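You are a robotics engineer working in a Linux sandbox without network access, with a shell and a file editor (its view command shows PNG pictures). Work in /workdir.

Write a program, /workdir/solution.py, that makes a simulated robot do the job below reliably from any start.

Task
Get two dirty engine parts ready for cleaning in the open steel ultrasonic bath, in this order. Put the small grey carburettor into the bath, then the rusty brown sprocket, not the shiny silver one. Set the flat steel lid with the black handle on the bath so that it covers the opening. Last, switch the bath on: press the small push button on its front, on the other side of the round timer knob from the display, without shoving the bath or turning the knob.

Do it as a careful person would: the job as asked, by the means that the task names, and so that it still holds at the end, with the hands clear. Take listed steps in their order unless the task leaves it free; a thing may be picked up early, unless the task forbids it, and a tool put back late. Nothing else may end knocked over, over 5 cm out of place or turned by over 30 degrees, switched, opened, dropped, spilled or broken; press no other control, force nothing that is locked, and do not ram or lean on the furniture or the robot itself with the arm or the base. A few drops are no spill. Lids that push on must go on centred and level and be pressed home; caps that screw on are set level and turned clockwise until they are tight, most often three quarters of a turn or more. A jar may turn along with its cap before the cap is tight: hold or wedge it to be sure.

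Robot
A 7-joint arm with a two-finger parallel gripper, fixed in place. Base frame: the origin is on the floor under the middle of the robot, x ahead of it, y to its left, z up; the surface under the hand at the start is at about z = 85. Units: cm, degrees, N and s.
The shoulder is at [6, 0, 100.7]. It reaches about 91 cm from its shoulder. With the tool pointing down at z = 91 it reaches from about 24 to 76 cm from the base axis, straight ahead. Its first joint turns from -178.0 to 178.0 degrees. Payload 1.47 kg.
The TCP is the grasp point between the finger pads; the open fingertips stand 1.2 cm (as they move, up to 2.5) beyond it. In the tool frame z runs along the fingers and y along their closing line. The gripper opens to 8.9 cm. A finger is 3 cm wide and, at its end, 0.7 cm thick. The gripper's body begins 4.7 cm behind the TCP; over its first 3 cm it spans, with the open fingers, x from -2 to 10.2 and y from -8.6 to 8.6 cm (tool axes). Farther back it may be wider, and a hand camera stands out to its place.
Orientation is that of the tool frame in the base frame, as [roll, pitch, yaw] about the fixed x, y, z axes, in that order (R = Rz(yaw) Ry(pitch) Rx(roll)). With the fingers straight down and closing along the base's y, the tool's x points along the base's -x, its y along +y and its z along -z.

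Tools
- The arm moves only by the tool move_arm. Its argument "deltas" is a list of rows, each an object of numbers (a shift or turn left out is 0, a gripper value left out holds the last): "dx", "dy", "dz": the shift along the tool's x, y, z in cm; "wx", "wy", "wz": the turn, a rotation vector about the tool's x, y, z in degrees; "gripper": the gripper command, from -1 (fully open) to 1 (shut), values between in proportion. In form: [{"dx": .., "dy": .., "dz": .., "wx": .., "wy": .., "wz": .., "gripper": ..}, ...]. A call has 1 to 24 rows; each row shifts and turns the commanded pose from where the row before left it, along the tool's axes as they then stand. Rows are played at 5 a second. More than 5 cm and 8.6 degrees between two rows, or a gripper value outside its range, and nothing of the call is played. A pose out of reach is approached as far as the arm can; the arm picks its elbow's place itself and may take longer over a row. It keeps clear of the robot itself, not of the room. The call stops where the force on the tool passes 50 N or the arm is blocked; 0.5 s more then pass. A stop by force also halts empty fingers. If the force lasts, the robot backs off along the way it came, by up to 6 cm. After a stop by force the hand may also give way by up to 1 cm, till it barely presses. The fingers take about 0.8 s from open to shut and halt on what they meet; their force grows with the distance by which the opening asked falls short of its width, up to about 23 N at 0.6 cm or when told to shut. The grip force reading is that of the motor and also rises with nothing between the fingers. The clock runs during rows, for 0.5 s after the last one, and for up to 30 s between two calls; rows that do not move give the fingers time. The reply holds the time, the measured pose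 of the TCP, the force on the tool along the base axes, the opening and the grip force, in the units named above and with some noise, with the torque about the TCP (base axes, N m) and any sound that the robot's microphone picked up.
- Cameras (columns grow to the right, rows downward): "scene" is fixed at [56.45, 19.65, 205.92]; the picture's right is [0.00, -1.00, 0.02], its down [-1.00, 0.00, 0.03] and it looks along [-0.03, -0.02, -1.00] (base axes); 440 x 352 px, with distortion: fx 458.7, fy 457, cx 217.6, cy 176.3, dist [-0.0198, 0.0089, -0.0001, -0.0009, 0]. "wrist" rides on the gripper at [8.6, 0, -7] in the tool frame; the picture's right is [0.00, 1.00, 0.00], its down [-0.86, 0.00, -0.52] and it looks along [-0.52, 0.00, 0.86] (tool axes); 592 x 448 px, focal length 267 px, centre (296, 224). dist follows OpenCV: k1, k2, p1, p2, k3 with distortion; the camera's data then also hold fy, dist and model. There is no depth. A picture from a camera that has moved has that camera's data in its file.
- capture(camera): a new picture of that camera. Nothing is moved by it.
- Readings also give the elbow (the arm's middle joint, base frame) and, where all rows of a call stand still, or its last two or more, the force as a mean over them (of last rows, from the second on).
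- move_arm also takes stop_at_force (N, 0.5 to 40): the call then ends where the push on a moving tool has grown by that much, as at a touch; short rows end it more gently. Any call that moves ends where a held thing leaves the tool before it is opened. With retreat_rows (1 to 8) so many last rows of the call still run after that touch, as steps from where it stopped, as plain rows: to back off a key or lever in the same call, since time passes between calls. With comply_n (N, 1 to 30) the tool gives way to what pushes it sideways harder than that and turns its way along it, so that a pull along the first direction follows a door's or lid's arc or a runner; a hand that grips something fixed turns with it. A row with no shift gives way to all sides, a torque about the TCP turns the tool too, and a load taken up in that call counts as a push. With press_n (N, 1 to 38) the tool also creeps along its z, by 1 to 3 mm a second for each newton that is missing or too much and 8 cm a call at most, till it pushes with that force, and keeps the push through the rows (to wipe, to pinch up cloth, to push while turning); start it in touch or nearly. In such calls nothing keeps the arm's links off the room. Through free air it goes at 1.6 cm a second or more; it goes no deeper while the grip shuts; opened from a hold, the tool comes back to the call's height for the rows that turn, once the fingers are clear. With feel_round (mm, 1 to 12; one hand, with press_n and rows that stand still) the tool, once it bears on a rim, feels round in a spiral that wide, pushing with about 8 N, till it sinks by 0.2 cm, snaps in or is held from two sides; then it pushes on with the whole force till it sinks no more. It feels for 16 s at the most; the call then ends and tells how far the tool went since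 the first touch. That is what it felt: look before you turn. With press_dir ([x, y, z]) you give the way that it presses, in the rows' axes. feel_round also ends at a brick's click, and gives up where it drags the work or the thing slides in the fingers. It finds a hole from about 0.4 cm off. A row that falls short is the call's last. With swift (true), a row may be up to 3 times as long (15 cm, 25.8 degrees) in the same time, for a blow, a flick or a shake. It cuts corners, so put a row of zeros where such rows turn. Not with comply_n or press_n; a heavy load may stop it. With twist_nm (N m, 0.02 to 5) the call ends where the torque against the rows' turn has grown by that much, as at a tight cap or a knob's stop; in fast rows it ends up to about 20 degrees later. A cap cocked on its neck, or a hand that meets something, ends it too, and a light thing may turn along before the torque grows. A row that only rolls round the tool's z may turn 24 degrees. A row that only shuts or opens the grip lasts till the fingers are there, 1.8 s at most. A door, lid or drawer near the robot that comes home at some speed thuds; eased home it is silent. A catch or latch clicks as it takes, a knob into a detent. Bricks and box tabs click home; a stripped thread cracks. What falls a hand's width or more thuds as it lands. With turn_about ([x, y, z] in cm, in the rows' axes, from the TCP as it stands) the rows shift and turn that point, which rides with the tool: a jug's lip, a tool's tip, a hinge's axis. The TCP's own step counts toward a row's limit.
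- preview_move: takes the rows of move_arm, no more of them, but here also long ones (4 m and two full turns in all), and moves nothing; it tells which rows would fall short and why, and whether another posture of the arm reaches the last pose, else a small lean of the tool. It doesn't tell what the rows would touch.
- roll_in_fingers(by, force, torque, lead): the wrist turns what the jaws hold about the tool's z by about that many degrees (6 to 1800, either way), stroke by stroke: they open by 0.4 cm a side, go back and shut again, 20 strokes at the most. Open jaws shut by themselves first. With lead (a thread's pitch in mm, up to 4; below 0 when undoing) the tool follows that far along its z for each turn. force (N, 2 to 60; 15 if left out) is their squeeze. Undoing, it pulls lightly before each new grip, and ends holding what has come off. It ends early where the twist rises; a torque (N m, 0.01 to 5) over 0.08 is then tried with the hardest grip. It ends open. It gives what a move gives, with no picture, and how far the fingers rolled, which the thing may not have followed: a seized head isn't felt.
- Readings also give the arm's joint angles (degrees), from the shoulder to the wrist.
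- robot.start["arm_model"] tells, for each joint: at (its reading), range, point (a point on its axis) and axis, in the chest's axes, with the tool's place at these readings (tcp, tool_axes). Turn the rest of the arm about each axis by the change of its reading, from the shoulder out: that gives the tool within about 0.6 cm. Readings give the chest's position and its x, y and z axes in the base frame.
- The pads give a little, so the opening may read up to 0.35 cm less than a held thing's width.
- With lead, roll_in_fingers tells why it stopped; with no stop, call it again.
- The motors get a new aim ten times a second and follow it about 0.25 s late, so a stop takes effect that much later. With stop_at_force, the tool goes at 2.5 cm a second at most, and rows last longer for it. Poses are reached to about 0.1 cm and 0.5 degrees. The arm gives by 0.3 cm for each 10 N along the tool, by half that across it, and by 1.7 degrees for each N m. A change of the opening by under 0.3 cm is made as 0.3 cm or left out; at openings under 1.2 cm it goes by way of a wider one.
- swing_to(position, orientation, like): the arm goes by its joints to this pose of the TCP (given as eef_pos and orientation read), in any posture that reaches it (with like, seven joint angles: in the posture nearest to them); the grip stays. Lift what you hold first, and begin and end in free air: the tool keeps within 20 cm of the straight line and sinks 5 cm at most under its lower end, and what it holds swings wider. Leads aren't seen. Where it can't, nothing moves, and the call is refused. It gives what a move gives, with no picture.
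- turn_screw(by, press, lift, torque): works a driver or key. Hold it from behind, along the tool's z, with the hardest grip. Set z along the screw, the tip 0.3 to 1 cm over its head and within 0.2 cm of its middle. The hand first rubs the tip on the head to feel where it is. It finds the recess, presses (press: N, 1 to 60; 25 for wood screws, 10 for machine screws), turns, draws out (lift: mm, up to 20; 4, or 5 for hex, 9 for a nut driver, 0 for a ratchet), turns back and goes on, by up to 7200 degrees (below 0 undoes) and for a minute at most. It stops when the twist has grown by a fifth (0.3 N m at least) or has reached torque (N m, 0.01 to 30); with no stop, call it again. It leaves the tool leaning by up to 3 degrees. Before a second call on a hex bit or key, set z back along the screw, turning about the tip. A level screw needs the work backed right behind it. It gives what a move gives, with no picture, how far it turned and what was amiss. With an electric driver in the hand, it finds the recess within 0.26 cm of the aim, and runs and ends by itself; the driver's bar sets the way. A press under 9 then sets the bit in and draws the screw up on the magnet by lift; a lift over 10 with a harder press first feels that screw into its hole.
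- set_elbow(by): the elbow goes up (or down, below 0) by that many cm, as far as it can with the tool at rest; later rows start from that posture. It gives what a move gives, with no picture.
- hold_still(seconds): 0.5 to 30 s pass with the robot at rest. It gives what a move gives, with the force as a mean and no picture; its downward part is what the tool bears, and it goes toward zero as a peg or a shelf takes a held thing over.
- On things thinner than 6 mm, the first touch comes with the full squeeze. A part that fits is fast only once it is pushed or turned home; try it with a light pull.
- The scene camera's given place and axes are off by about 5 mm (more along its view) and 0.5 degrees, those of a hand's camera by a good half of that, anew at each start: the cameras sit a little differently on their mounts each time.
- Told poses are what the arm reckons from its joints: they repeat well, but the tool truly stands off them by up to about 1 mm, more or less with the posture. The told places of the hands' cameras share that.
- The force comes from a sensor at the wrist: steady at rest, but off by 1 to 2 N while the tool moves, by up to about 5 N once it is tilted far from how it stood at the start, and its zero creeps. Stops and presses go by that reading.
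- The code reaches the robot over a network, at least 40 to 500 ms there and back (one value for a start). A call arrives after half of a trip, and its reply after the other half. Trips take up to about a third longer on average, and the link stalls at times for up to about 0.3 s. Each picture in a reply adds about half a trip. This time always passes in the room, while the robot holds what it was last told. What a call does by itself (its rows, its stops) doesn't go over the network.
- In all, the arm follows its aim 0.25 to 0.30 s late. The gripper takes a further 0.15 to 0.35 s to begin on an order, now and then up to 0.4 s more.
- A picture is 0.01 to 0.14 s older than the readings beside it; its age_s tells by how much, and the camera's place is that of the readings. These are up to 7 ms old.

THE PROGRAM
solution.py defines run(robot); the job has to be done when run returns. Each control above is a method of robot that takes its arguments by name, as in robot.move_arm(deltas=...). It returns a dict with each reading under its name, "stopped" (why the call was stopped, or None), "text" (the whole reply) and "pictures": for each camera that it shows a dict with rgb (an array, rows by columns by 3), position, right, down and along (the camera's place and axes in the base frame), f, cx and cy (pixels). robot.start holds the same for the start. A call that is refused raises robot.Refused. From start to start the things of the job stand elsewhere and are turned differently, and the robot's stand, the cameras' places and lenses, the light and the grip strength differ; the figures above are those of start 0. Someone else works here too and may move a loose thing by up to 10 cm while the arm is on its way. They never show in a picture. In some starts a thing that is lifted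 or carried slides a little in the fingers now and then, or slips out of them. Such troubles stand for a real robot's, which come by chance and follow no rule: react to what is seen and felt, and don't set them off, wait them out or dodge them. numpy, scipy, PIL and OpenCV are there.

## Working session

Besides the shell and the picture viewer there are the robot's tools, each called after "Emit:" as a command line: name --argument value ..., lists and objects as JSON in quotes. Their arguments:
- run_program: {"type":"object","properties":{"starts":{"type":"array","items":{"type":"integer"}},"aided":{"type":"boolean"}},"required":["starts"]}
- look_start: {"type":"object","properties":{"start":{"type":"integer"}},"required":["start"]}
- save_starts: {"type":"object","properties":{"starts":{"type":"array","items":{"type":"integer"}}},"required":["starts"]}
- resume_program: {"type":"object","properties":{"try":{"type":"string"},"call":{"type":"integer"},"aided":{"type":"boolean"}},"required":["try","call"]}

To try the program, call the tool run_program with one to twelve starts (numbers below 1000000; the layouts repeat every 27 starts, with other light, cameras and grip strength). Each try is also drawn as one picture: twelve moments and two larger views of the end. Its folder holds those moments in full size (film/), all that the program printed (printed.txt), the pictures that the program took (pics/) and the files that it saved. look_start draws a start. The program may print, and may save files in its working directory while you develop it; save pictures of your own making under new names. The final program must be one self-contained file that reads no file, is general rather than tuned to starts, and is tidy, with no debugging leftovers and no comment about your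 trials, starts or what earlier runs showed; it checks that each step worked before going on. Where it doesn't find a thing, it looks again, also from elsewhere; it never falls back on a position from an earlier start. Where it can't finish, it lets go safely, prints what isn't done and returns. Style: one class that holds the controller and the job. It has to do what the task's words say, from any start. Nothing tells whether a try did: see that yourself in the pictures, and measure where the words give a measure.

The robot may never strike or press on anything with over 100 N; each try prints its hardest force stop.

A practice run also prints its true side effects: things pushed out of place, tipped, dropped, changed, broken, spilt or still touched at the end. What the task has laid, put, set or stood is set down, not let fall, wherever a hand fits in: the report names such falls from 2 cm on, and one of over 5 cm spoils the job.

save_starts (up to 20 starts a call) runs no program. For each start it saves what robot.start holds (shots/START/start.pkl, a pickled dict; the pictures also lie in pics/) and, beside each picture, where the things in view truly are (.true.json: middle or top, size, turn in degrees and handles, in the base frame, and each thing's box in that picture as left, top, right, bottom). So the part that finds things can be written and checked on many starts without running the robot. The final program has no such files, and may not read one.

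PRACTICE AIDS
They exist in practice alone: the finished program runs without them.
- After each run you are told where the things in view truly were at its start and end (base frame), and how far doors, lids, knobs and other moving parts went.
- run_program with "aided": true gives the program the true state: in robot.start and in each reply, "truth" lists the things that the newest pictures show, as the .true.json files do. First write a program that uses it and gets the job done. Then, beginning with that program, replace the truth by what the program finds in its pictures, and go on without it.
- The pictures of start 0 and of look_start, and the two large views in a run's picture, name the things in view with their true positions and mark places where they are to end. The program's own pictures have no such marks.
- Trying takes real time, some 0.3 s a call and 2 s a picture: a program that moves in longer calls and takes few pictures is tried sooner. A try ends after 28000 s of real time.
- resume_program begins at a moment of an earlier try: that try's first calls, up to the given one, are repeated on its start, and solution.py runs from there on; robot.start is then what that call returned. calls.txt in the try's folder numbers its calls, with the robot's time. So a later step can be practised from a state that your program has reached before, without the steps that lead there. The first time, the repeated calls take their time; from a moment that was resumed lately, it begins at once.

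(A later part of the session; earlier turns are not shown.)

View /workdir/dev/m1.png

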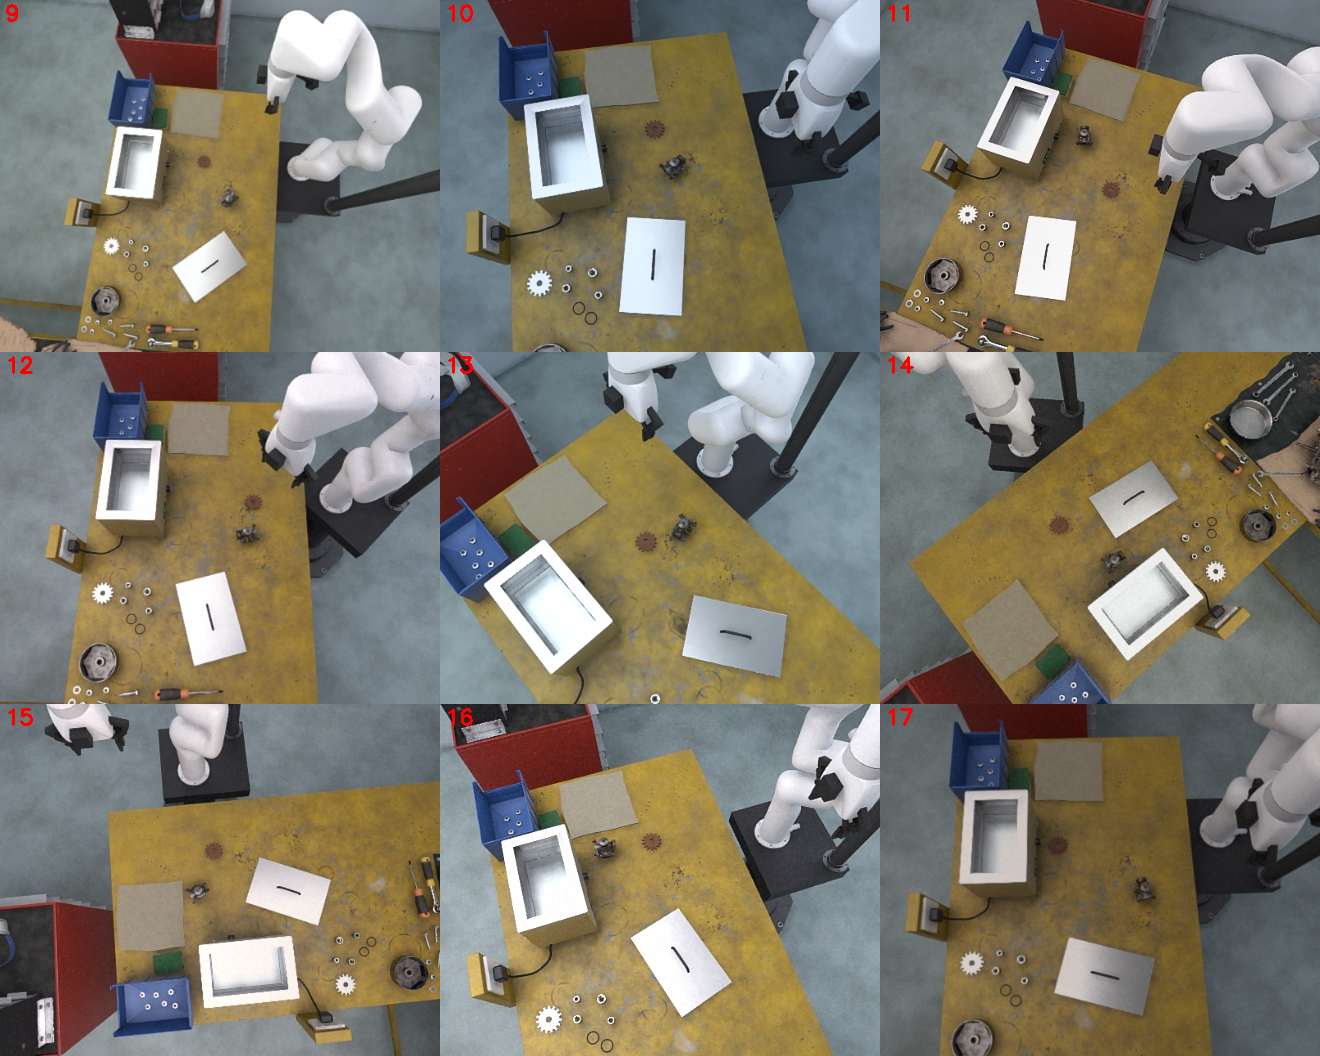

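View /workdir/dev/m2.png

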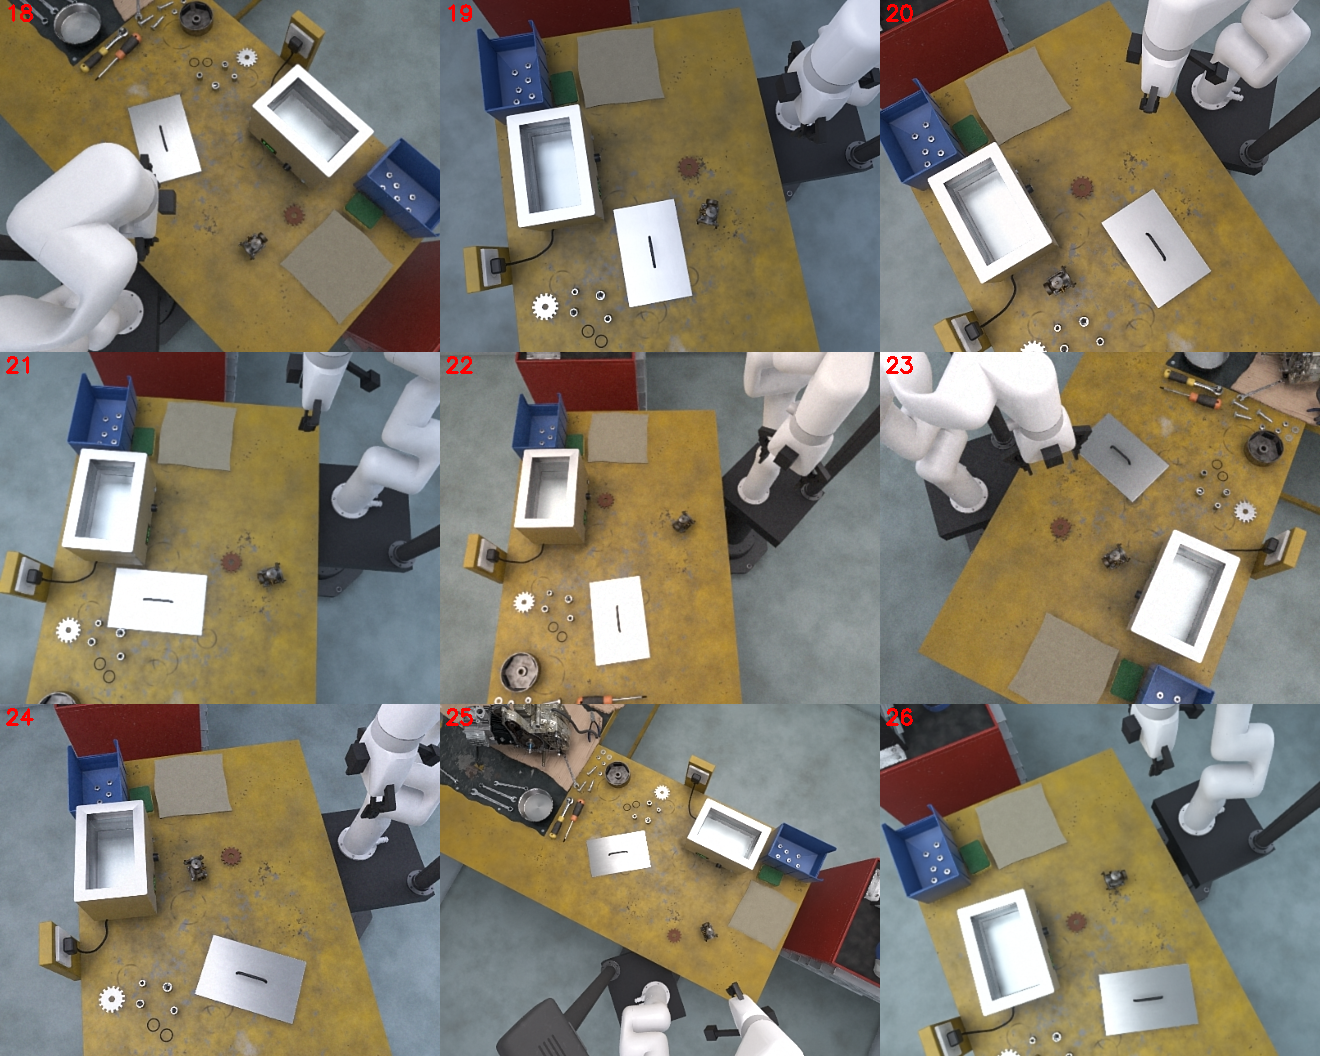

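View /workdir/dev/m.png

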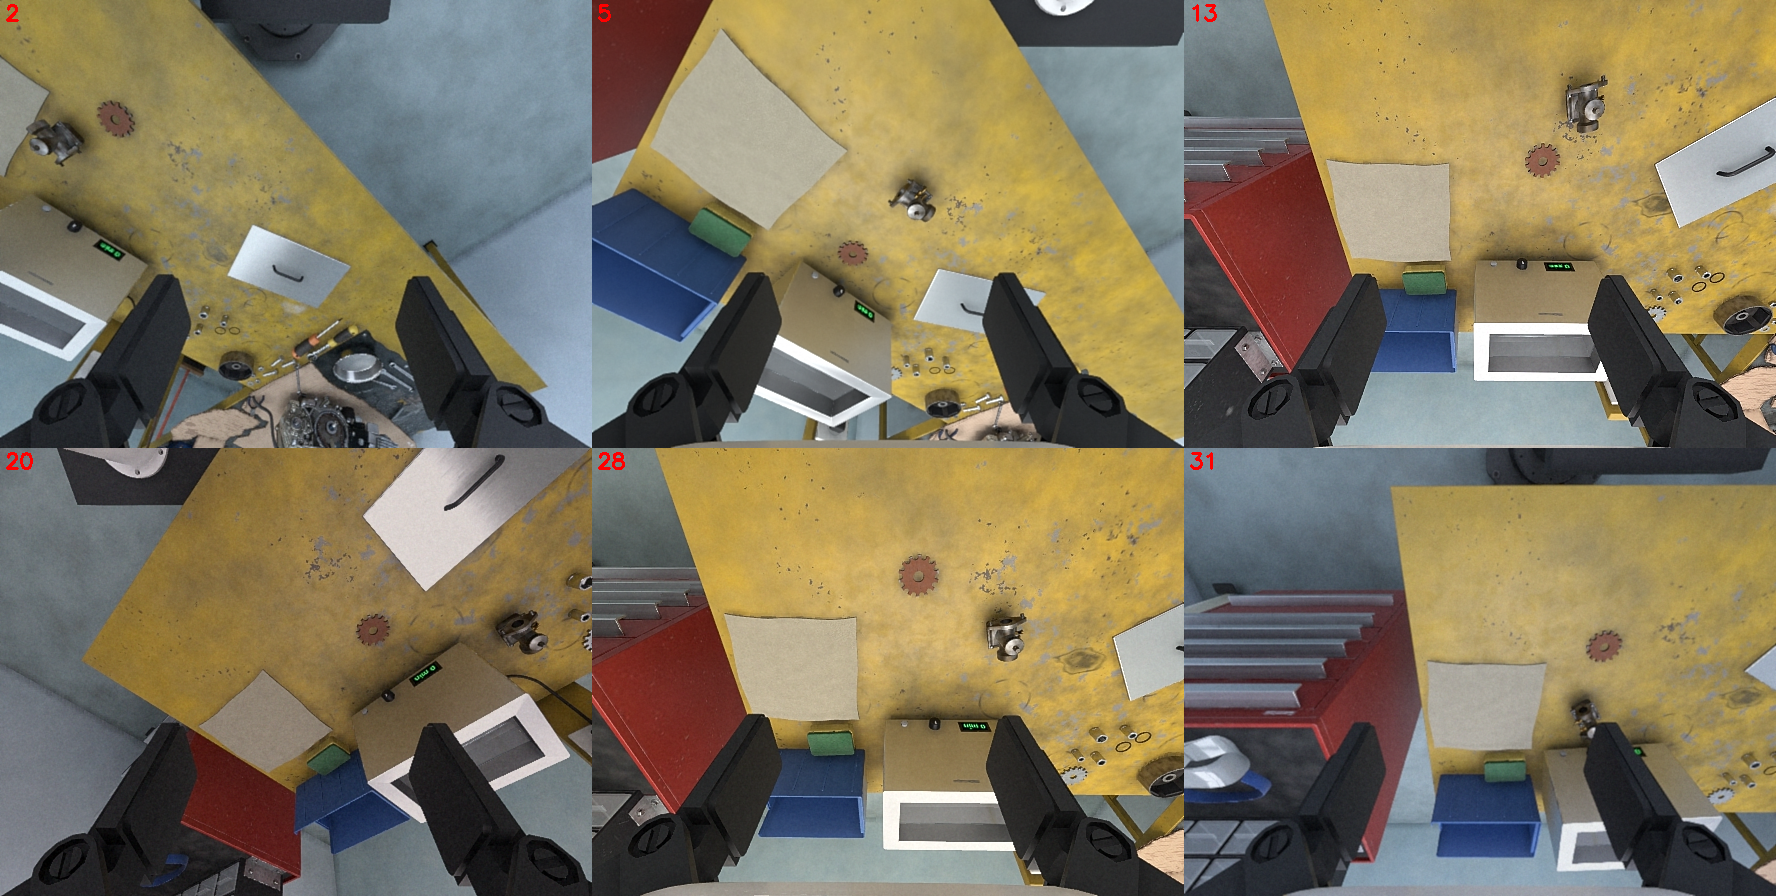

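```bash
cd /workdir; cat > dev/kin.py <<'E'
import numpy as np,pickle
from scipy.spatial.transform import Rotation as Rot
for s in (0,1,6,11,25):
    d=pickle.load(open(f'shots/{s}/start.pkl','rb'))
    m=d['arm_model']
    P=np.array(m['point']);A=np.array(m['axis']);at=np.array(m['at'])
    R=np.eye(3);t=np.zeros(3)
    print(s,d['chest position'],m['range'])
    for i in range(7):
        p=R@P[i]+t;a=R@A[i]
        print('  ',np.round(p,2),np.round(a,3))
        Ri=Rot.from_rotvec(A[i]/np.linalg.norm(A[i])*np.radians(-at[i])).as_matrix()
        t=R@(P[i]-Ri@P[i])+t;R=R@Ri
    print('  tcp',np.round(R@m['tcp']+t,2),np.round(R@np.array(m['tool_axes']).T,3).tolist())
E
python3 dev/kin.py
python3 - <<'E'
import cv2,numpy as np
def crop(s,c,x,y,w,h,z):
    im=cv2.imread(f'/workdir/shots/{s}/pics/000_{c}.png')[y:y+h,x:x+w]
    return cv2.resize(im,None,fx=z,fy=z,interpolation=cv2.INTER_CUBIC)
a=crop(0,'scene',140,20,160,130,4)
b=crop(20,'wrist',340,140,256,208,2.5)
b=cv2.resize(b,(640,520))
cv2.imwrite('/workdir/dev/m.png',np.hstack([a,b]))
E
```

```text
0 [-0.0, -0.01, 100.7] [[-175.0, 175.0], [-116.0, 118.0], [-175.0, 175.0], [-3.0, 181.0], [-175.0, 175.0], [-95.0, 178.0], [-175.0, 175.0]]
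   [6. 0. 0.] [0. 0. 1.]
   [6. 0. 0.] [-0.  1.  0.]
   [ 6.  -0.  29.3] [ 0. -0.  1.]
   [11.25  0.   29.3 ] [0. 1. 0.]
   [ 3.5   0.   63.56] [-0. -0.  1.]
   [ 3.5   0.   63.56] [0. 1. 0.]
   [-4.09  0.   73.25] [-0. -0.  1.]
  tcp [-4.090e+00  1.000e-02  8.823e+01] [[-1.0, -0.0, -0.0], [0.0, -1.0, -0.0], [-0.0, -0.0, 1.0]]
1 [0.0, 0.0, 100.71] [[-175.0, 175.0], [-116.0, 118.0], [-175.0, 175.0], [-3.0, 181.0], [-175.0, 175.0], [-95.0, 178.0], [-175.0, 175.0]]
   [6. 0. 0.] [0. 0. 1.]
   [6. 0. 0.] [-0.  1.  0.]
   [ 6.01 -0.   29.3 ] [0. 0. 1.]
   [11.25  0.   29.3 ] [-0.  1.  0.]
   [ 3.51 -0.   63.55] [ 0. -0.  1.]
   [ 3.51 -0.   63.55] [0. 1. 0.]
   [-4.1   0.   73.25] [-0. -0.  1.]
  tcp [-4.1  -0.   88.23] [[-1.0, 0.0, -0.0], [-0.0, -1.0, -0.0], [-0.0, -0.0, 1.0]]
6 [-0.0, -0.01, 100.71] [[-175.0, 175.0], [-116.0, 118.0], [-175.0, 175.0], [-3.0, 181.0], [-175.0, 175.0], [-95.0, 178.0], [-175.0, 175.0]]
   [6. 0. 0.] [0. 0. 1.]
   [6. 0. 0.] [0. 1. 0.]
   [ 6.   0.  29.3] [-0. -0.  1.]
   [11.24  0.   29.3 ] [-0.  1.  0.]
   [ 3.49  0.   63.55] [-0. -0.  1.]
   [ 3.49  0.   63.55] [ 0.  1. -0.]
   [-4.11 -0.   73.25] [-0.  0.  1.]
  tcp [-4.12 -0.   88.23] [[-1.0, 0.0, -0.0], [-0.0, -1.0, 0.0], [-0.0, 0.0, 1.0]]
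11 [-0.01, -0.01, 100.7] [[-175.0, 175.0], [-116.0, 118.0], [-175.0, 175.0], [-3.0, 181.0], [-175.0, 175.0], [-95.0, 178.0], [-175.0, 175.0]]
   [6. 0. 0.] [0. 0. 1.]
   [6. 0. 0.] [0. 1. 0.]
   [ 6.   0.  29.3] [-0. -0.  1.]
   [11.25 -0.   29.3 ] [-0.  1. -0.]
   [ 3.5  -0.   63.55] [-0. -0.  1.]
   [ 3.5  -0.   63.55] [-0.  1.  0.]
   [-4.100e+00 -1.000e-02  7.325e+01] [ 0. -0.  1.]
  tcp [-4.110e+00 -2.000e-02  8.823e+01] [[-1.0, 0.0, 0.0], [-0.0, -1.0, -0.0], [0.0, -0.0, 1.0]]
25 [-0.01, -0.02, 100.68] [[-175.0, 175.0], [-116.0, 118.0], [-175.0, 175.0], [-3.0, 181.0], [-175.0, 175.0], [-95.0, 178.0], [-175.0, 175.0]]
   [6. 0. 0.] [0. 0. 1.]
   [6. 0. 0.] [0. 1. 0.]
   [ 6.  -0.  29.3] [0. 0. 1.]
   [11.25  0.   29.3 ] [0. 1. 0.]
   [ 3.5   0.   63.55] [ 0. -0.  1.]
   [ 3.5   0.   63.55] [0. 1. 0.]
   [-4.100e+00  1.000e-02  7.325e+01] [0. 0. 1.]
  tcp [-4.090e+00  1.000e-02  8.823e+01] [[-1.0, -0.0, 0.0], [0.0, -1.0, 0.0], [0.0, 0.0, 1.0]]
```

View /workdir/dev/m.png

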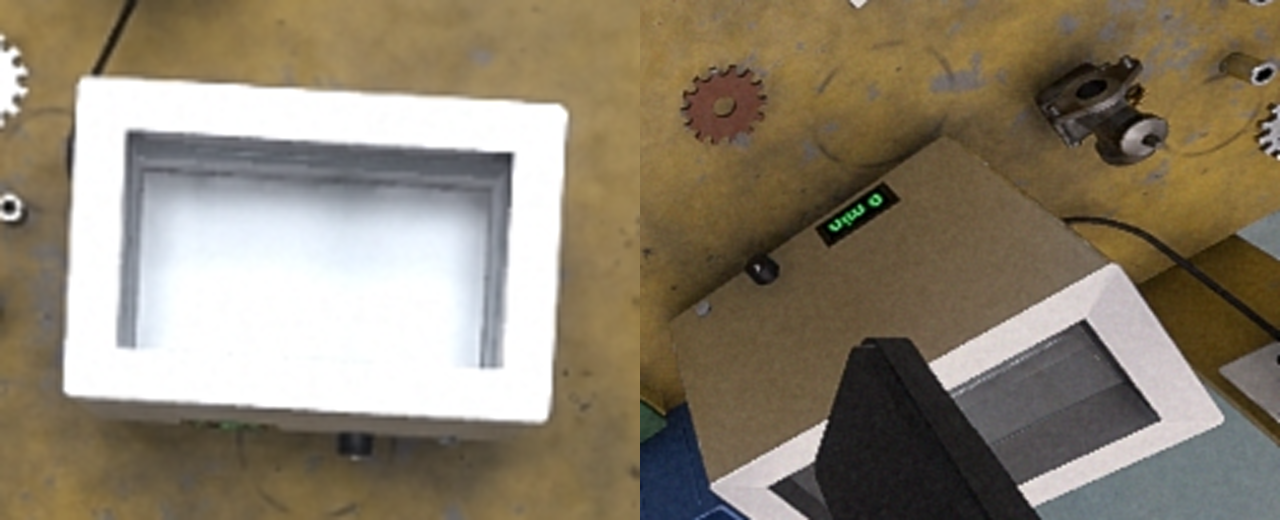

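```bash
cd /workdir; cat > dev/base.py <<'E'
import numpy as np, cv2, pickle, time
from scipy.spatial.transform import Rotation as Rot

def unit(v):
    v=np.asarray(v,float); return v/np.linalg.norm(v)
def rz(a): return Rot.from_euler('z',a,degrees=True).as_matrix()
def rot(axis,a): return Rot.from_rotvec(unit(axis)*np.radians(a)).as_matrix()
DOWN=np.diag([-1.,1.,-1.])
def tool(yaw,tilt=0,roll=0):
    "down, tilted outward (toward yaw) by tilt, rolled about own z"
    return rz(yaw)@rot([0,1,0],-tilt)@DOWN@rz(roll)
class B:
    def __init__(s,robot):
        s.r=robot; s.take(robot.start); s.g=-1; s.n=0
    def take(s,o):
        s.o=o; s.p=np.array(o['eef_pos'],float); s.R=Rot.from_euler('xyz',o['orientation'],degrees=True).as_matrix(); return o
    def rows(s,p,R,step=4.5,ang=8):
        dp=np.asarray(p,float)-s.p; rv=Rot.from_matrix(s.R.T@R).as_rotvec()
        n=int(max(1,np.ceil(np.linalg.norm(dp)/step),np.ceil(np.degrees(np.linalg.norm(rv))/ang)))
        out=[];Rc=s.R
        for i in range(n):
            d=Rc.T@dp/n; w=np.degrees(rv)/n
            out.append(dict(dx=float(d[0]),dy=float(d[1]),dz=float(d[2]),wx=float(w[0]),wy=float(w[1]),wz=float(w[2])))
            Rc=Rc@Rot.from_rotvec(rv/n).as_matrix()
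        return out
    def go(s,p,R=None,step=4.5,ang=8,**kw):
        R=s.R if R is None else R
        rows=s.rows(p,R,step,ang)
        for i in range(0,len(rows),24):
            t=time.time()
            o=s.take(s.r.move_arm(deltas=rows[i:i+24],**kw))
            if o['stopped']: break
        print('go',np.round(p,2),'->',s.p,'err',np.round(np.degrees(np.linalg.norm(Rot.from_matrix(s.R.T@R).as_rotvec())),2),'F',o['wrist_force'],'w',o['width'],'q',o['joint angles'],o['stopped'],list(o.get('pictures',{})),round(time.time()-t,1))
        return o
    def grip(s,g,n=1):
        o=s.take(s.r.move_arm(deltas=[dict(gripper=g)]*n)); print('grip',g,o['width'],o['gripper_force'],o['wrist_force']); return o
    def cap(s,c,name=None):
        o=s.r.capture(camera=c); pic=o['pictures'][c]
        if name: pickle.dump((dict(pic),s.p,s.R,o.get('truth')),open(name+'.pkl','wb'))
        return pic
    def truth(s,name):
        return [t for t in s.r.start['truth'] if t['name']==name][0]
E
cat > dev/e1.py <<'E'
def run(robot):
    b=B(robot)
    print(robot.start.keys()); print(robot.start['truth'])
    c=np.array([51.6,28.8,89.3])
    def look(target,R,dist):
        cam=R@np.array([8.6,0,-7]); al=R@unit([-0.52,0,0.86])
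        return b.go(target-al*dist-cam,R)
    o=b.go([45,15,120],tool(0)); print(o['text']); print(o.keys())
    look(c,tool(-8,0),24); b.cap('wrist','c0')
    b.go(b.p+[0,0,12]);
    look(c,tool(82,0),24); b.cap('wrist','c1')
    look(c,tool(82,25),22); b.cap('wrist','c2')
    b.go(b.p+[0,0,15]);
    b.go([45,25,115],tool(-8,0))
    look(c,tool(-8,25),22); b.cap('wrist','c3')
    b.go(b.p+[0,0,10])
    look(c,tool(-8,-31),24); b.cap('wrist','c4')
    l=np.array([49.6,45.9,87])
    b.go(b.p+[0,0,10])
    look(l,tool(98,15),22); b.cap('wrist','l0')
    b.go([45,25,115],tool(0,0))
    bt=np.array([64.5,14,88.])
    b.go([45,10,110],tool(-3,20))
    look(bt,tool(-3,20),24); b.cap('wrist','b0')
    b.go([50,15,118],tool(-3,10))
    b.go([68,17.6,112],tool(-3,10)); b.cap('wrist','b1'); b.cap('scene','s1')
E
cat dev/base.py dev/e1.py > solution.py
```

```text
(no output)
```

Emit:
run_program --starts '[0]' --aided true

```text
start 0: the program ran to its end; ended at 32 s after 26 calls; force stops 0; side effects: none; picture: runs/004_start0/film.png
truly, at the start (base frame, cm): carburettor middle [51.6, 28.8, 89.3], turned -98.0 degrees; ultrasonic bath middle [73.3, 17.4, 94.0], turned -93.0 degrees; worn drive sprocket middle [38.9, -12.3, 85.3], turned 167.0 degrees; bath lid middle [49.6, 45.9, 86.6], turned -172.0 degrees; ultrasonic bath power button middle [63.8, 8.5, 87.6], slid to -0.0 (shut 0.0, open 0.2)
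truly, at the end (base frame, cm): carburettor middle [51.6, 28.8, 89.3], turned -98.0 degrees; ultrasonic bath middle [73.3, 17.4, 94.0], turned -93.0 degrees; worn drive sprocket middle [38.9, -12.3, 85.3], turned 167.0 degrees; bath lid middle [49.6, 45.9, 86.6], turned -172.0 degrees; ultrasonic bath power button middle [63.8, 8.5, 87.6], slid to -0.0 (shut 0.0, open 0.2); ultrasonic bath timer knob middle [63.5, 14.6, 88.2], turned to 0.0 degrees (shut 0.0, open 270.0); ultrasonic bath plug middle [93.8, 27.0, 99.0], turned -90.0 degrees; ultrasonic bath cord middle [86.4, 30.1, 89.7]; 17 mm socket middle [72.2, 38.5, 86.3], turned -161.0 degrees; 10 mm socket middle [78.5, 36.5, 86.3], turned 80.0 degrees; 14 mm socket middle [79.5, 41.5, 86.3], turned 148.0 degrees; 12 mm socket middle [71.2, 44.5, 86.3], turned 114.0 degrees; new drive sprocket middle [87.0, 39.0, 85.3], turned -90.0 degrees; hardened old O-ring middle [77.0, 47.0, 85.2], turned -90.0 degrees; hardened old O-ring middle [74.0, 50.0, 85.2], turned -90.0 degrees; sponge middle [73.9, -19.0, 86.6]
truly, parts that move: ultrasonic bath power button slides from 0 (shut) to 2 (open) mm: -0 at the start, -0 to -0 on the way, -0 at the end; ultrasonic bath timer knob turns from 0 (shut) to 270 (open) degrees: 0 at the start, 0 to 0 on the way, 0 at the end
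rce', 'wrist_torque', 'width', 'gripper_force', 'joint angles', 'elbow', "joints allow a turn about the tool's z of", 'chest position', 'chest axes', 'truth', 'pictures'])
go [ 47.82  29.33 102.84] -> [ 47.76  29.12 102.85] err 0.62 F [-0.2, 0.0, -0.1] w 8.89 q [-99.9, -91.9, 45.4, 92.9, 89.7, 134.3, 175.3] None [] 1.6
go [ 47.76  29.12 114.85] -> [ 47.74  29.09 102.92] err 0.14 F [-0.2, 0.4, -0.1] w 8.89 q [-99.9, -91.9, 45.4, 92.9, 89.7, 134.3, 175.2] None [] 0.5
go [ 51.07  25.02 102.84] -> [ 51.1   24.92 102.79] err 0.62 F [-0.1, 0.1, -0.1] w 8.89 q [-105.1, -89.4, 48.2, 91.4, 88.5, 132.1, 81.1] None [] 2.5
go [50.55 21.35 98.84] -> [50.6  21.43 98.79] err 0.26 F [-0.4, -0.7, -0.1] w 8.89 q [-101.2, -90.6, 56.5, 116.8, 101.5, 130.9, 72.2] None [] 1.4
go [ 50.6   21.43 113.79] -> [ 50.54  21.41 113.81] err 0.23 F [-0.4, -0.3, -0.3] w 8.89 q [-110.0, -73.5, 46.6, 94.7, 96.1, 138.5, 80.0] None [] 1.3
go [ 45  25 115] -> [ 45.03  24.96 114.97] err 0.5 F [0.2, -0.3, -0.6] w 8.89 q [-107.2, -77.6, 36.1, 80.0, 82.8, 144.2, 170.4] None [] 2.6
go [44.15 29.85 98.84] -> [ 44.24  28.84 102.34] err 5.3 F [0.3, 0.0, -0.4] w 8.89 q [-87.7, -109.2, 38.0, 115.5, 90.6, 124.8, 175.2] None [] 1.5
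go [ 44.24  28.84 112.34] -> [ 44.28  28.76 112.37] err 0.1 F [0.2, -0.1, -0.3] w 8.89 q [-90.8, -91.8, 34.2, 100.1, 81.8, 125.5, 174.5] None [] 1.0
go [ 55.26  28.29 102.87] -> [ 46.85  28.73 110.07] err 38.9 F [-0.1, 0.5, -0.3] w 8.89 q [-102.0, -88.9, 35.8, 89.9, 89.1, 136.3, 175.4] None [] 0.9
go [ 46.85  28.73 120.07] -> [ 46.75  28.7  110.98] err 0.6 F [-0.1, -0.3, 0.0] w 8.89 q [-99.7, -85.4, 38.5, 88.2, 85.2, 133.5, 175.2] None [] 0.7
go [50.4  40.21 97.7 ] -> [50.33 40.25 97.7 ] err 0.5 F [-0.6, -0.5, -0.4] w 8.89 q [-98.9, -92.6, 54.9, 89.2, 112.7, 127.7, 87.1] None [] 3.1
go [ 45  25 115] -> [ 45.03  25.02 115.08] err 0.14 F [0.2, 0.1, -0.2] w 8.89 q [-106.3, -76.6, 37.4, 79.5, 81.5, 143.2, 163.2] None [] 2.8
go [ 45  10 110] -> [ 44.84   9.96 110.05] err 0.22 F [0.2, -0.1, -0.2] w 8.89 q [-105.5, -96.6, 31.6, 121.3, 78.3, 128.3, 138.9] None [] 1.1
go [56.29 14.43 99.42] -> [56.35 14.42 99.26] err 0.1 F [0.1, 0.2, 0.0] w 8.89 q [-100.0, -98.8, 54.3, 115.9, 93.0, 108.5, 152.5] None [] 1.3
go [ 50  15 118] -> [ 50.01  15.11 118.04] err 0.32 F [0.3, 0.1, -0.3] w 8.89 q [-108.5, -71.3, 41.1, 85.0, 73.4, 128.7, 154.9] None [] 1.1
go [ 68.   17.6 112. ] -> [ 67.61  17.54 112.12] err 0.22 F [0.1, 1.2, 0.2] w 8.89 q [-135.2, -65.8, 62.4, 46.4, 90.4, 116.3, 175.7] None [] 1.2
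```

```bash
cd /workdir; ls runs/004_start0 runs/004_start0/pics; head -c 2500 runs/004_start0/printed.txt | tail -c 1200; cat > dev/show.py <<'E'
import sys,pickle,cv2,numpy as np
n=int(sys.argv[1]); ims=[]
for f in sys.argv[2:]:
    if f.endswith('.pkl'): im=pickle.load(open(f,'rb'))[0]['rgb'][:,:,::-1].copy()
    else: im=cv2.imread(f)
    o=np.zeros((448,592,3),np.uint8)
    if im.shape[0]>448 or im.shape[1]>592:
        k=min(448/im.shape[0],592/im.shape[1]); im=cv2.resize(im,None,fx=k,fy=k,interpolation=cv2.INTER_AREA)
    o[:im.shape[0],:im.shape[1]]=im[:448,:592]
    cv2.putText(o,f.split('/')[-1][:-4],(5,20),0,0.6,(0,0,255),2); ims.append(o)
while len(ims)%n: ims.append(ims[0]*0)
cv2.imwrite('dev/m.png',np.vstack([np.hstack(ims[i:i+n]) for i in range(0,len(ims),n)]))
E
D=runs/004_start0; python3 dev/show.py 3 $D/{c0,c1,c2,c3,l0,b0,b1,s1}.pkl
```

```text
runs/004_start0:
b0.pkl
b1.pkl
c0.pkl
c1.pkl
c2.pkl
c3.pkl
c4.pkl
calls.txt
film
film.png
l0.pkl
pics
printed.txt
s1.pkl
solution.py

runs/004_start0/pics:
000_scene.json
000_scene.png
000_wrist.json
000_wrist.png
003_wrist.json
003_wrist.png
007_wrist.json
007_wrist.png
009_wrist.json
009_wrist.png
014_wrist.json
014_wrist.png
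017_wrist.json
017_wrist.png
021_wrist.json
021_wrist.png
026_wrist.json
026_wrist.png
029_wrist.json
029_wrist.png
030_scene.json
030_scene.png
int angles: [-91.4, -48.4, 56.4, 80.3, 46.7, 121.5, 162.5]
elbow: [10.9, 19.89, 122.31]
joints allow a turn about the tool's z of: [20.0, -360.0]
chest position: [-0.0, -0.01, 100.7]
chest axes: [[1.0, 0.0, 0.0], [0.0, 1.0, 0.0], [0.0, 0.0, 1.0]]
dict_keys(['stopped', 'text', 'time_s', 'eef_pos', 'orientation', 'wrist_force', 'wrist_torque', 'width', 'gripper_force', 'joint angles', 'elbow', "joints allow a turn about the tool's z of", 'chest position', 'chest axes', 'truth', 'pictures'])
go [ 47.82  29.33 102.84] -> [ 47.76  29.12 102.85] err 0.62 F [-0.2, 0.0, -0.1] w 8.89 q [-99.9, -91.9, 45.4, 92.9, 89.7, 134.3, 175.3] None [] 1.6
go [ 47.76  29.12 114.85] -> [ 47.74  29.09 102.92] err 0.14 F [-0.2, 0.4, -0.1] w 8.89 q [-99.9, -91.9, 45.4, 92.9, 89.7, 134.3, 175.2] None [] 0.5
go [ 51.07  25.02 102.84] -> [ 51.1   24.92 102.79] err 0.62 F [-0.1, 0.1, -0.1] w 8.89 q [-105.1, -89.4, 48.2, 91.4, 88.5, 132.1, 81.1] None [] 2.5
go [50.55 21.35 98.84] -> [50.6  21.43 98.79] err 0.26 F [-0.4, -0.7, -0.1] w 8.89 q [-101.2, -90.6, 56.5, 116.8, 101.5, 130.9, 72.2] None [] 1.4
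go [ 50.6   21.43 113.79] -> [ 50.54  21.41 113.81] err 0.23 F [-0.4, -0.3, -0.3] w 8.89 q [-110.0, -73.5, 46.6, 
```

View /workdir/dev/m.png

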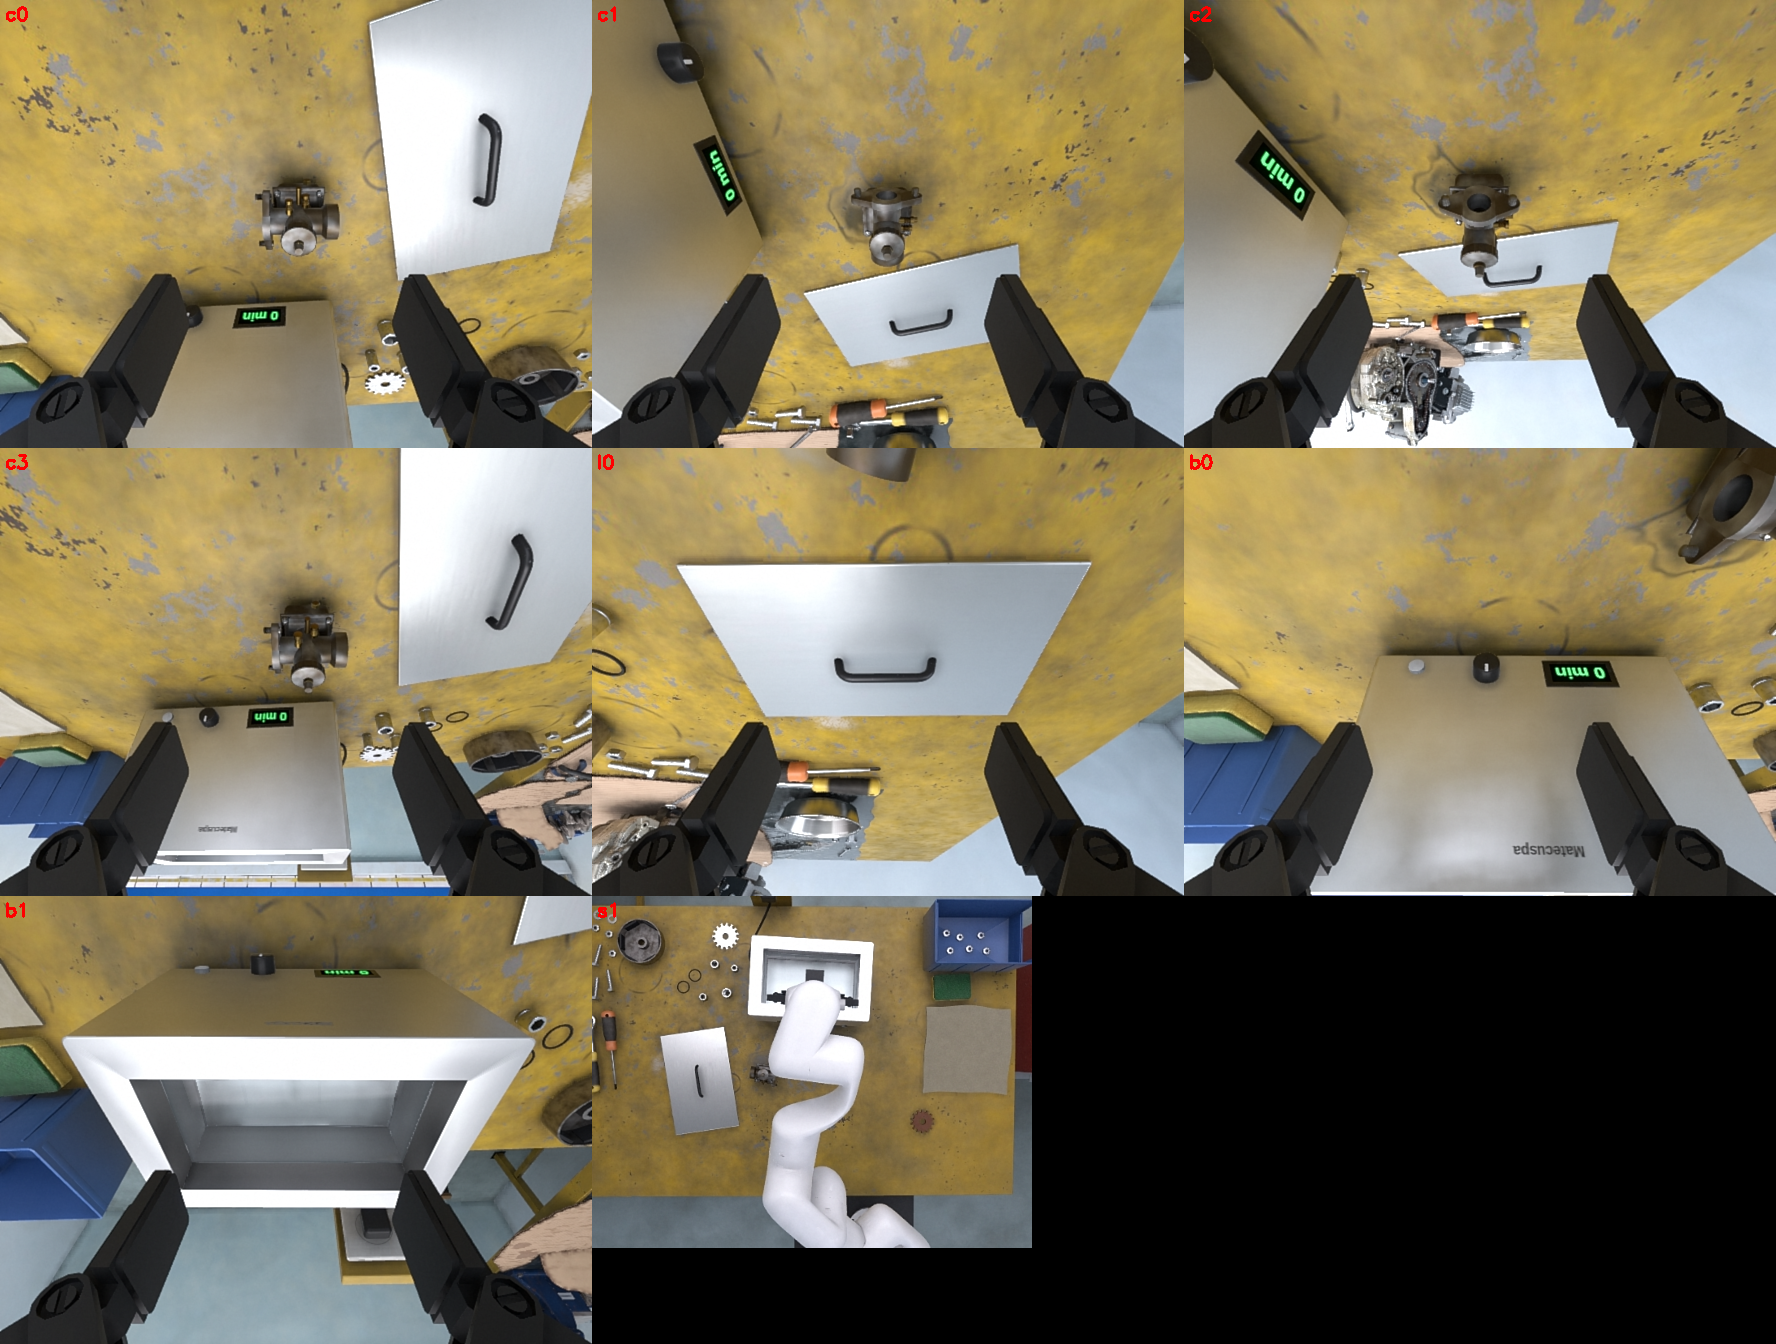

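```bash
cd /workdir; cat > dev/geo.py <<'E'
import numpy as np,cv2,pickle,json
def load(f):
    if f.endswith('.pkl'): return pickle.load(open(f,'rb'))[0]
    p=json.load(open(f[:-4]+'.json')); p['rgb']=cv2.imread(f)[:,:,::-1].copy(); return p
def K(p): return np.array([[p['f'],0,p['cx']],[0,p.get('fy',p['f']),p['cy']],[0,0,1.]])
def M(p): return np.array([p['right'],p['down'],p['along']],float)
def ray(p,uv):
    n=cv2.undistortPoints(np.array(uv,float).reshape(-1,1,2),K(p),np.array(p.get('dist',[0]*5),float)).reshape(-1,2)
    return np.c_[n,np.ones(len(n))]@M(p)
def onz(p,uv,z):
    r=ray(p,uv); c=np.array(p['position']); return c+r*((z-c[2])/r[:,2])[:,None]
def proj(p,X):
    X=(np.array(X,float).reshape(-1,3)-p['position'])@M(p).T
    return cv2.projectPoints(X,np.zeros(3),np.zeros(3),K(p),np.array(p.get('dist',[0]*5),float))[0].reshape(-1,2)
def plane(p,o,ex,ey,w,h,res):
    "rectified view on plane through o; ex right, ey up"
    xs=(np.arange(int(w*res))+.5)/res-w/2; ys=h/2-(np.arange(int(h*res))+.5)/res
    X=np.array(o)+xs[None,:,None]*np.array(ex)+ys[:,None,None]*np.array(ey)
    uv=proj(p,X).reshape(len(ys),len(xs),2).astype(np.float32)
    im=cv2.remap(p['rgb'][:,:,::-1].copy(),uv[...,0],uv[...,1],cv2.INTER_CUBIC)
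    return im
def grid(im,w,h,res,st=1):
    im=im.copy();o=im.copy()
    for x in range(-int(w/2),int(w/2)+1,st):
        u=int((x+w/2)*res); cv2.line(o,(u,0),(u,9999),(255,0,0) if x else (0,0,255),1); cv2.putText(im,str(x),(u+2,12),0,.4,(0,0,255))
    for y in range(-int(h/2),int(h/2)+1,st):
        v=int((h/2-y)*res); cv2.line(o,(0,v),(9999,v),(255,0,0) if y else (0,0,255),1); cv2.putText(im,str(y),(2,v-2),0,.4,(0,0,255))
    return cv2.addWeighted(im,.75,o,.25,0)
E
cat > dev/m1.py <<'E'
from geo import *
D='../runs/004_start0/'
a=np.radians(-93); ex=np.array([np.cos(a),np.sin(a),0]); ey=np.array([-np.sin(a),np.cos(a),0]); c=np.array([73.3,17.4,103])
p=load(D+'b1.pkl')
i1=grid(plane(p,c,ex,ey,30,20,28),30,20,28)
p=load(D+'b0.pkl')
i2=grid(plane(p,c-8.8*ey+[0,0,-13],ex,[0,0,1],30,12,28),30,12,28)
p=load(D+'l0.pkl')
a=np.radians(-172); ex=np.array([np.cos(a),np.sin(a),0])
i3=grid(plane(p,[49.6,45.9,87],ex,[0,0,1],12,6,70),12,6,70)
p=load(D+'b1.pkl')
i4=cv2.resize(p['rgb'][160:320,110:490,::-1],None,fx=2.2,fy=2.2,interpolation=cv2.INTER_CUBIC)
L=np.vstack([i1,i2]); R=np.zeros_like(L); R[:i3.shape[0],:i3.shape[1]]=i3; R[450:450+i4.shape[0],:i4.shape[1]]=i4
cv2.imwrite('m.png',np.hstack([L,R]))
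E
cd dev; python3 m1.py
```

```text
(no output)
```

View /workdir/dev/m.png

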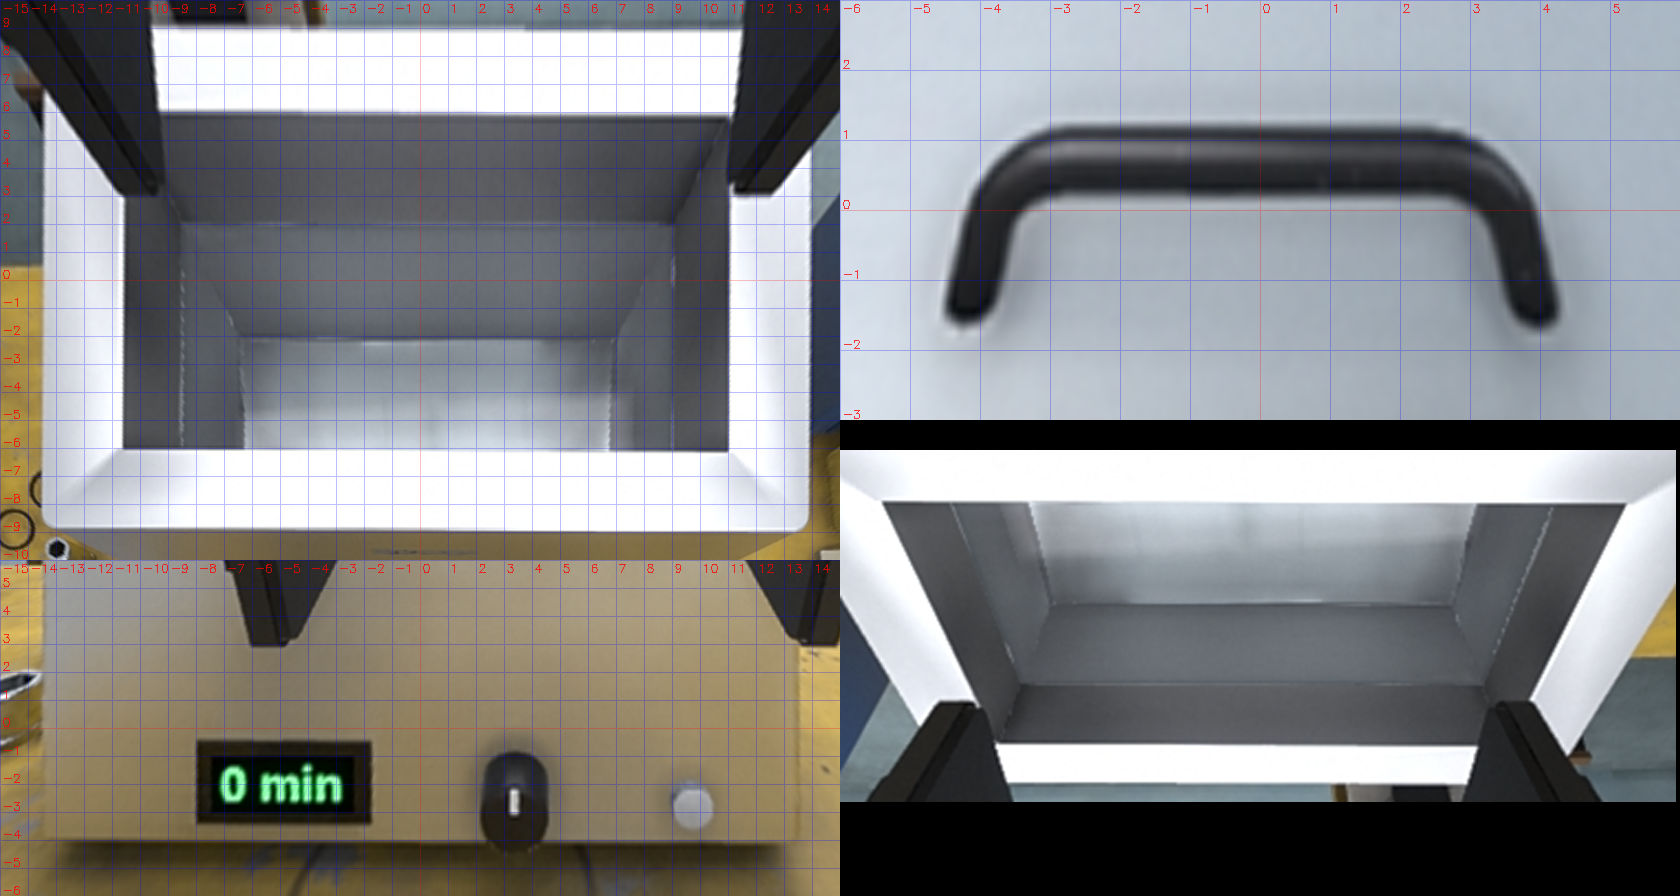

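```bash
cd /workdir; cat >> dev/base.py <<'E'

class Arm:
    def __init__(s,start):
        m=start['arm_model']; s.P=np.array(m['point'])+start['chest position']; s.A=np.array([unit(a) for a in m['axis']]); s.at=np.array(m['at'])
        s.tcp=np.array(m['tcp'])+start['chest position']; s.Rt=Rot.from_matrix(np.array(m['tool_axes']).T).as_matrix(); s.rng=np.array(m['range'])
    def fk(s,q):
        R=np.eye(3);t=np.zeros(3);pts=[];ax=[]
        Rs=Rot.from_rotvec(s.A*np.radians(np.asarray(q)-s.at)[:,None]).as_matrix()
        for i in range(7):
            pts.append(R@s.P[i]+t);ax.append(R@s.A[i])
            t=R@(s.P[i]-Rs[i]@s.P[i])+t;R=R@Rs[i]
        return R@s.tcp+t,R@s.Rt,np.array(pts),np.array(ax)
    def ik(s,p,R,q0=None):
        if q0 is None:
            az=np.degrees(np.arctan2(p[1],p[0]-6)); q0=np.array([az,20,0,70,0,90,0.])
            q0[6]=np.degrees(np.arctan2(*(s.fk(q0)[1].T@R[:,0])[1::-1]))
        q=np.array(q0,float)
        for k in range(80):
            x,Rq,pts,ax=s.fk(q)
            e=np.r_[p-x,20*Rot.from_matrix(R@Rq.T).as_rotvec()]
            if np.linalg.norm(e)<0.02: break
            J=np.vstack([np.cross(ax,x-pts).T,20*ax.T]); J[:,2]=0
            d=np.degrees(J.T@np.linalg.solve(J@J.T+1.0*np.eye(6),e)); d*=min(1,15/np.abs(d).max())
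            q=np.clip(q+d,s.rng[:,0],s.rng[:,1])
        return q,np.linalg.norm(e)
def swing(b,p,R):
    p=np.array(p,float)
    q,e=b.arm.ik(p,R)
    try:
        o=b.take(b.r.swing_to(position=[float(x) for x in p],orientation=[float(x) for x in Rot.from_matrix(R).as_euler('xyz',degrees=True)],like=[float(x) for x in q]))
        print('swing',p,np.round(q),round(e,2),'->',b.p,o['joint angles'],o['time_s'],o['stopped'])
    except b.r.Refused as ex: print('refused',p,np.round(q),e,ex)
E
cat > dev/e2.py <<'E'
def run(robot):
    b=B(robot); b.arm=Arm(robot.start)
    swing(b,[45,0,125],tool(0,0,180)); print(b.o['text'])
    b.cap('wrist','w0')
    b.go([55,10,135],tool(20,30,180))
    b.go([68,20,160],tool(0,90,180))
    for nm,roll in (('y',180),('x',90)):
        b.go([68,20,160],tool(0,90,roll))
        for g in (-1,-0.4,0.35,1):
            b.grip(g); b.cap('scene',f's{nm}{g}')
            if nm=='y': b.cap('wrist',f'w{g}')
E
cat dev/base.py dev/e2.py > solution.py
```

```text
(no output)
```

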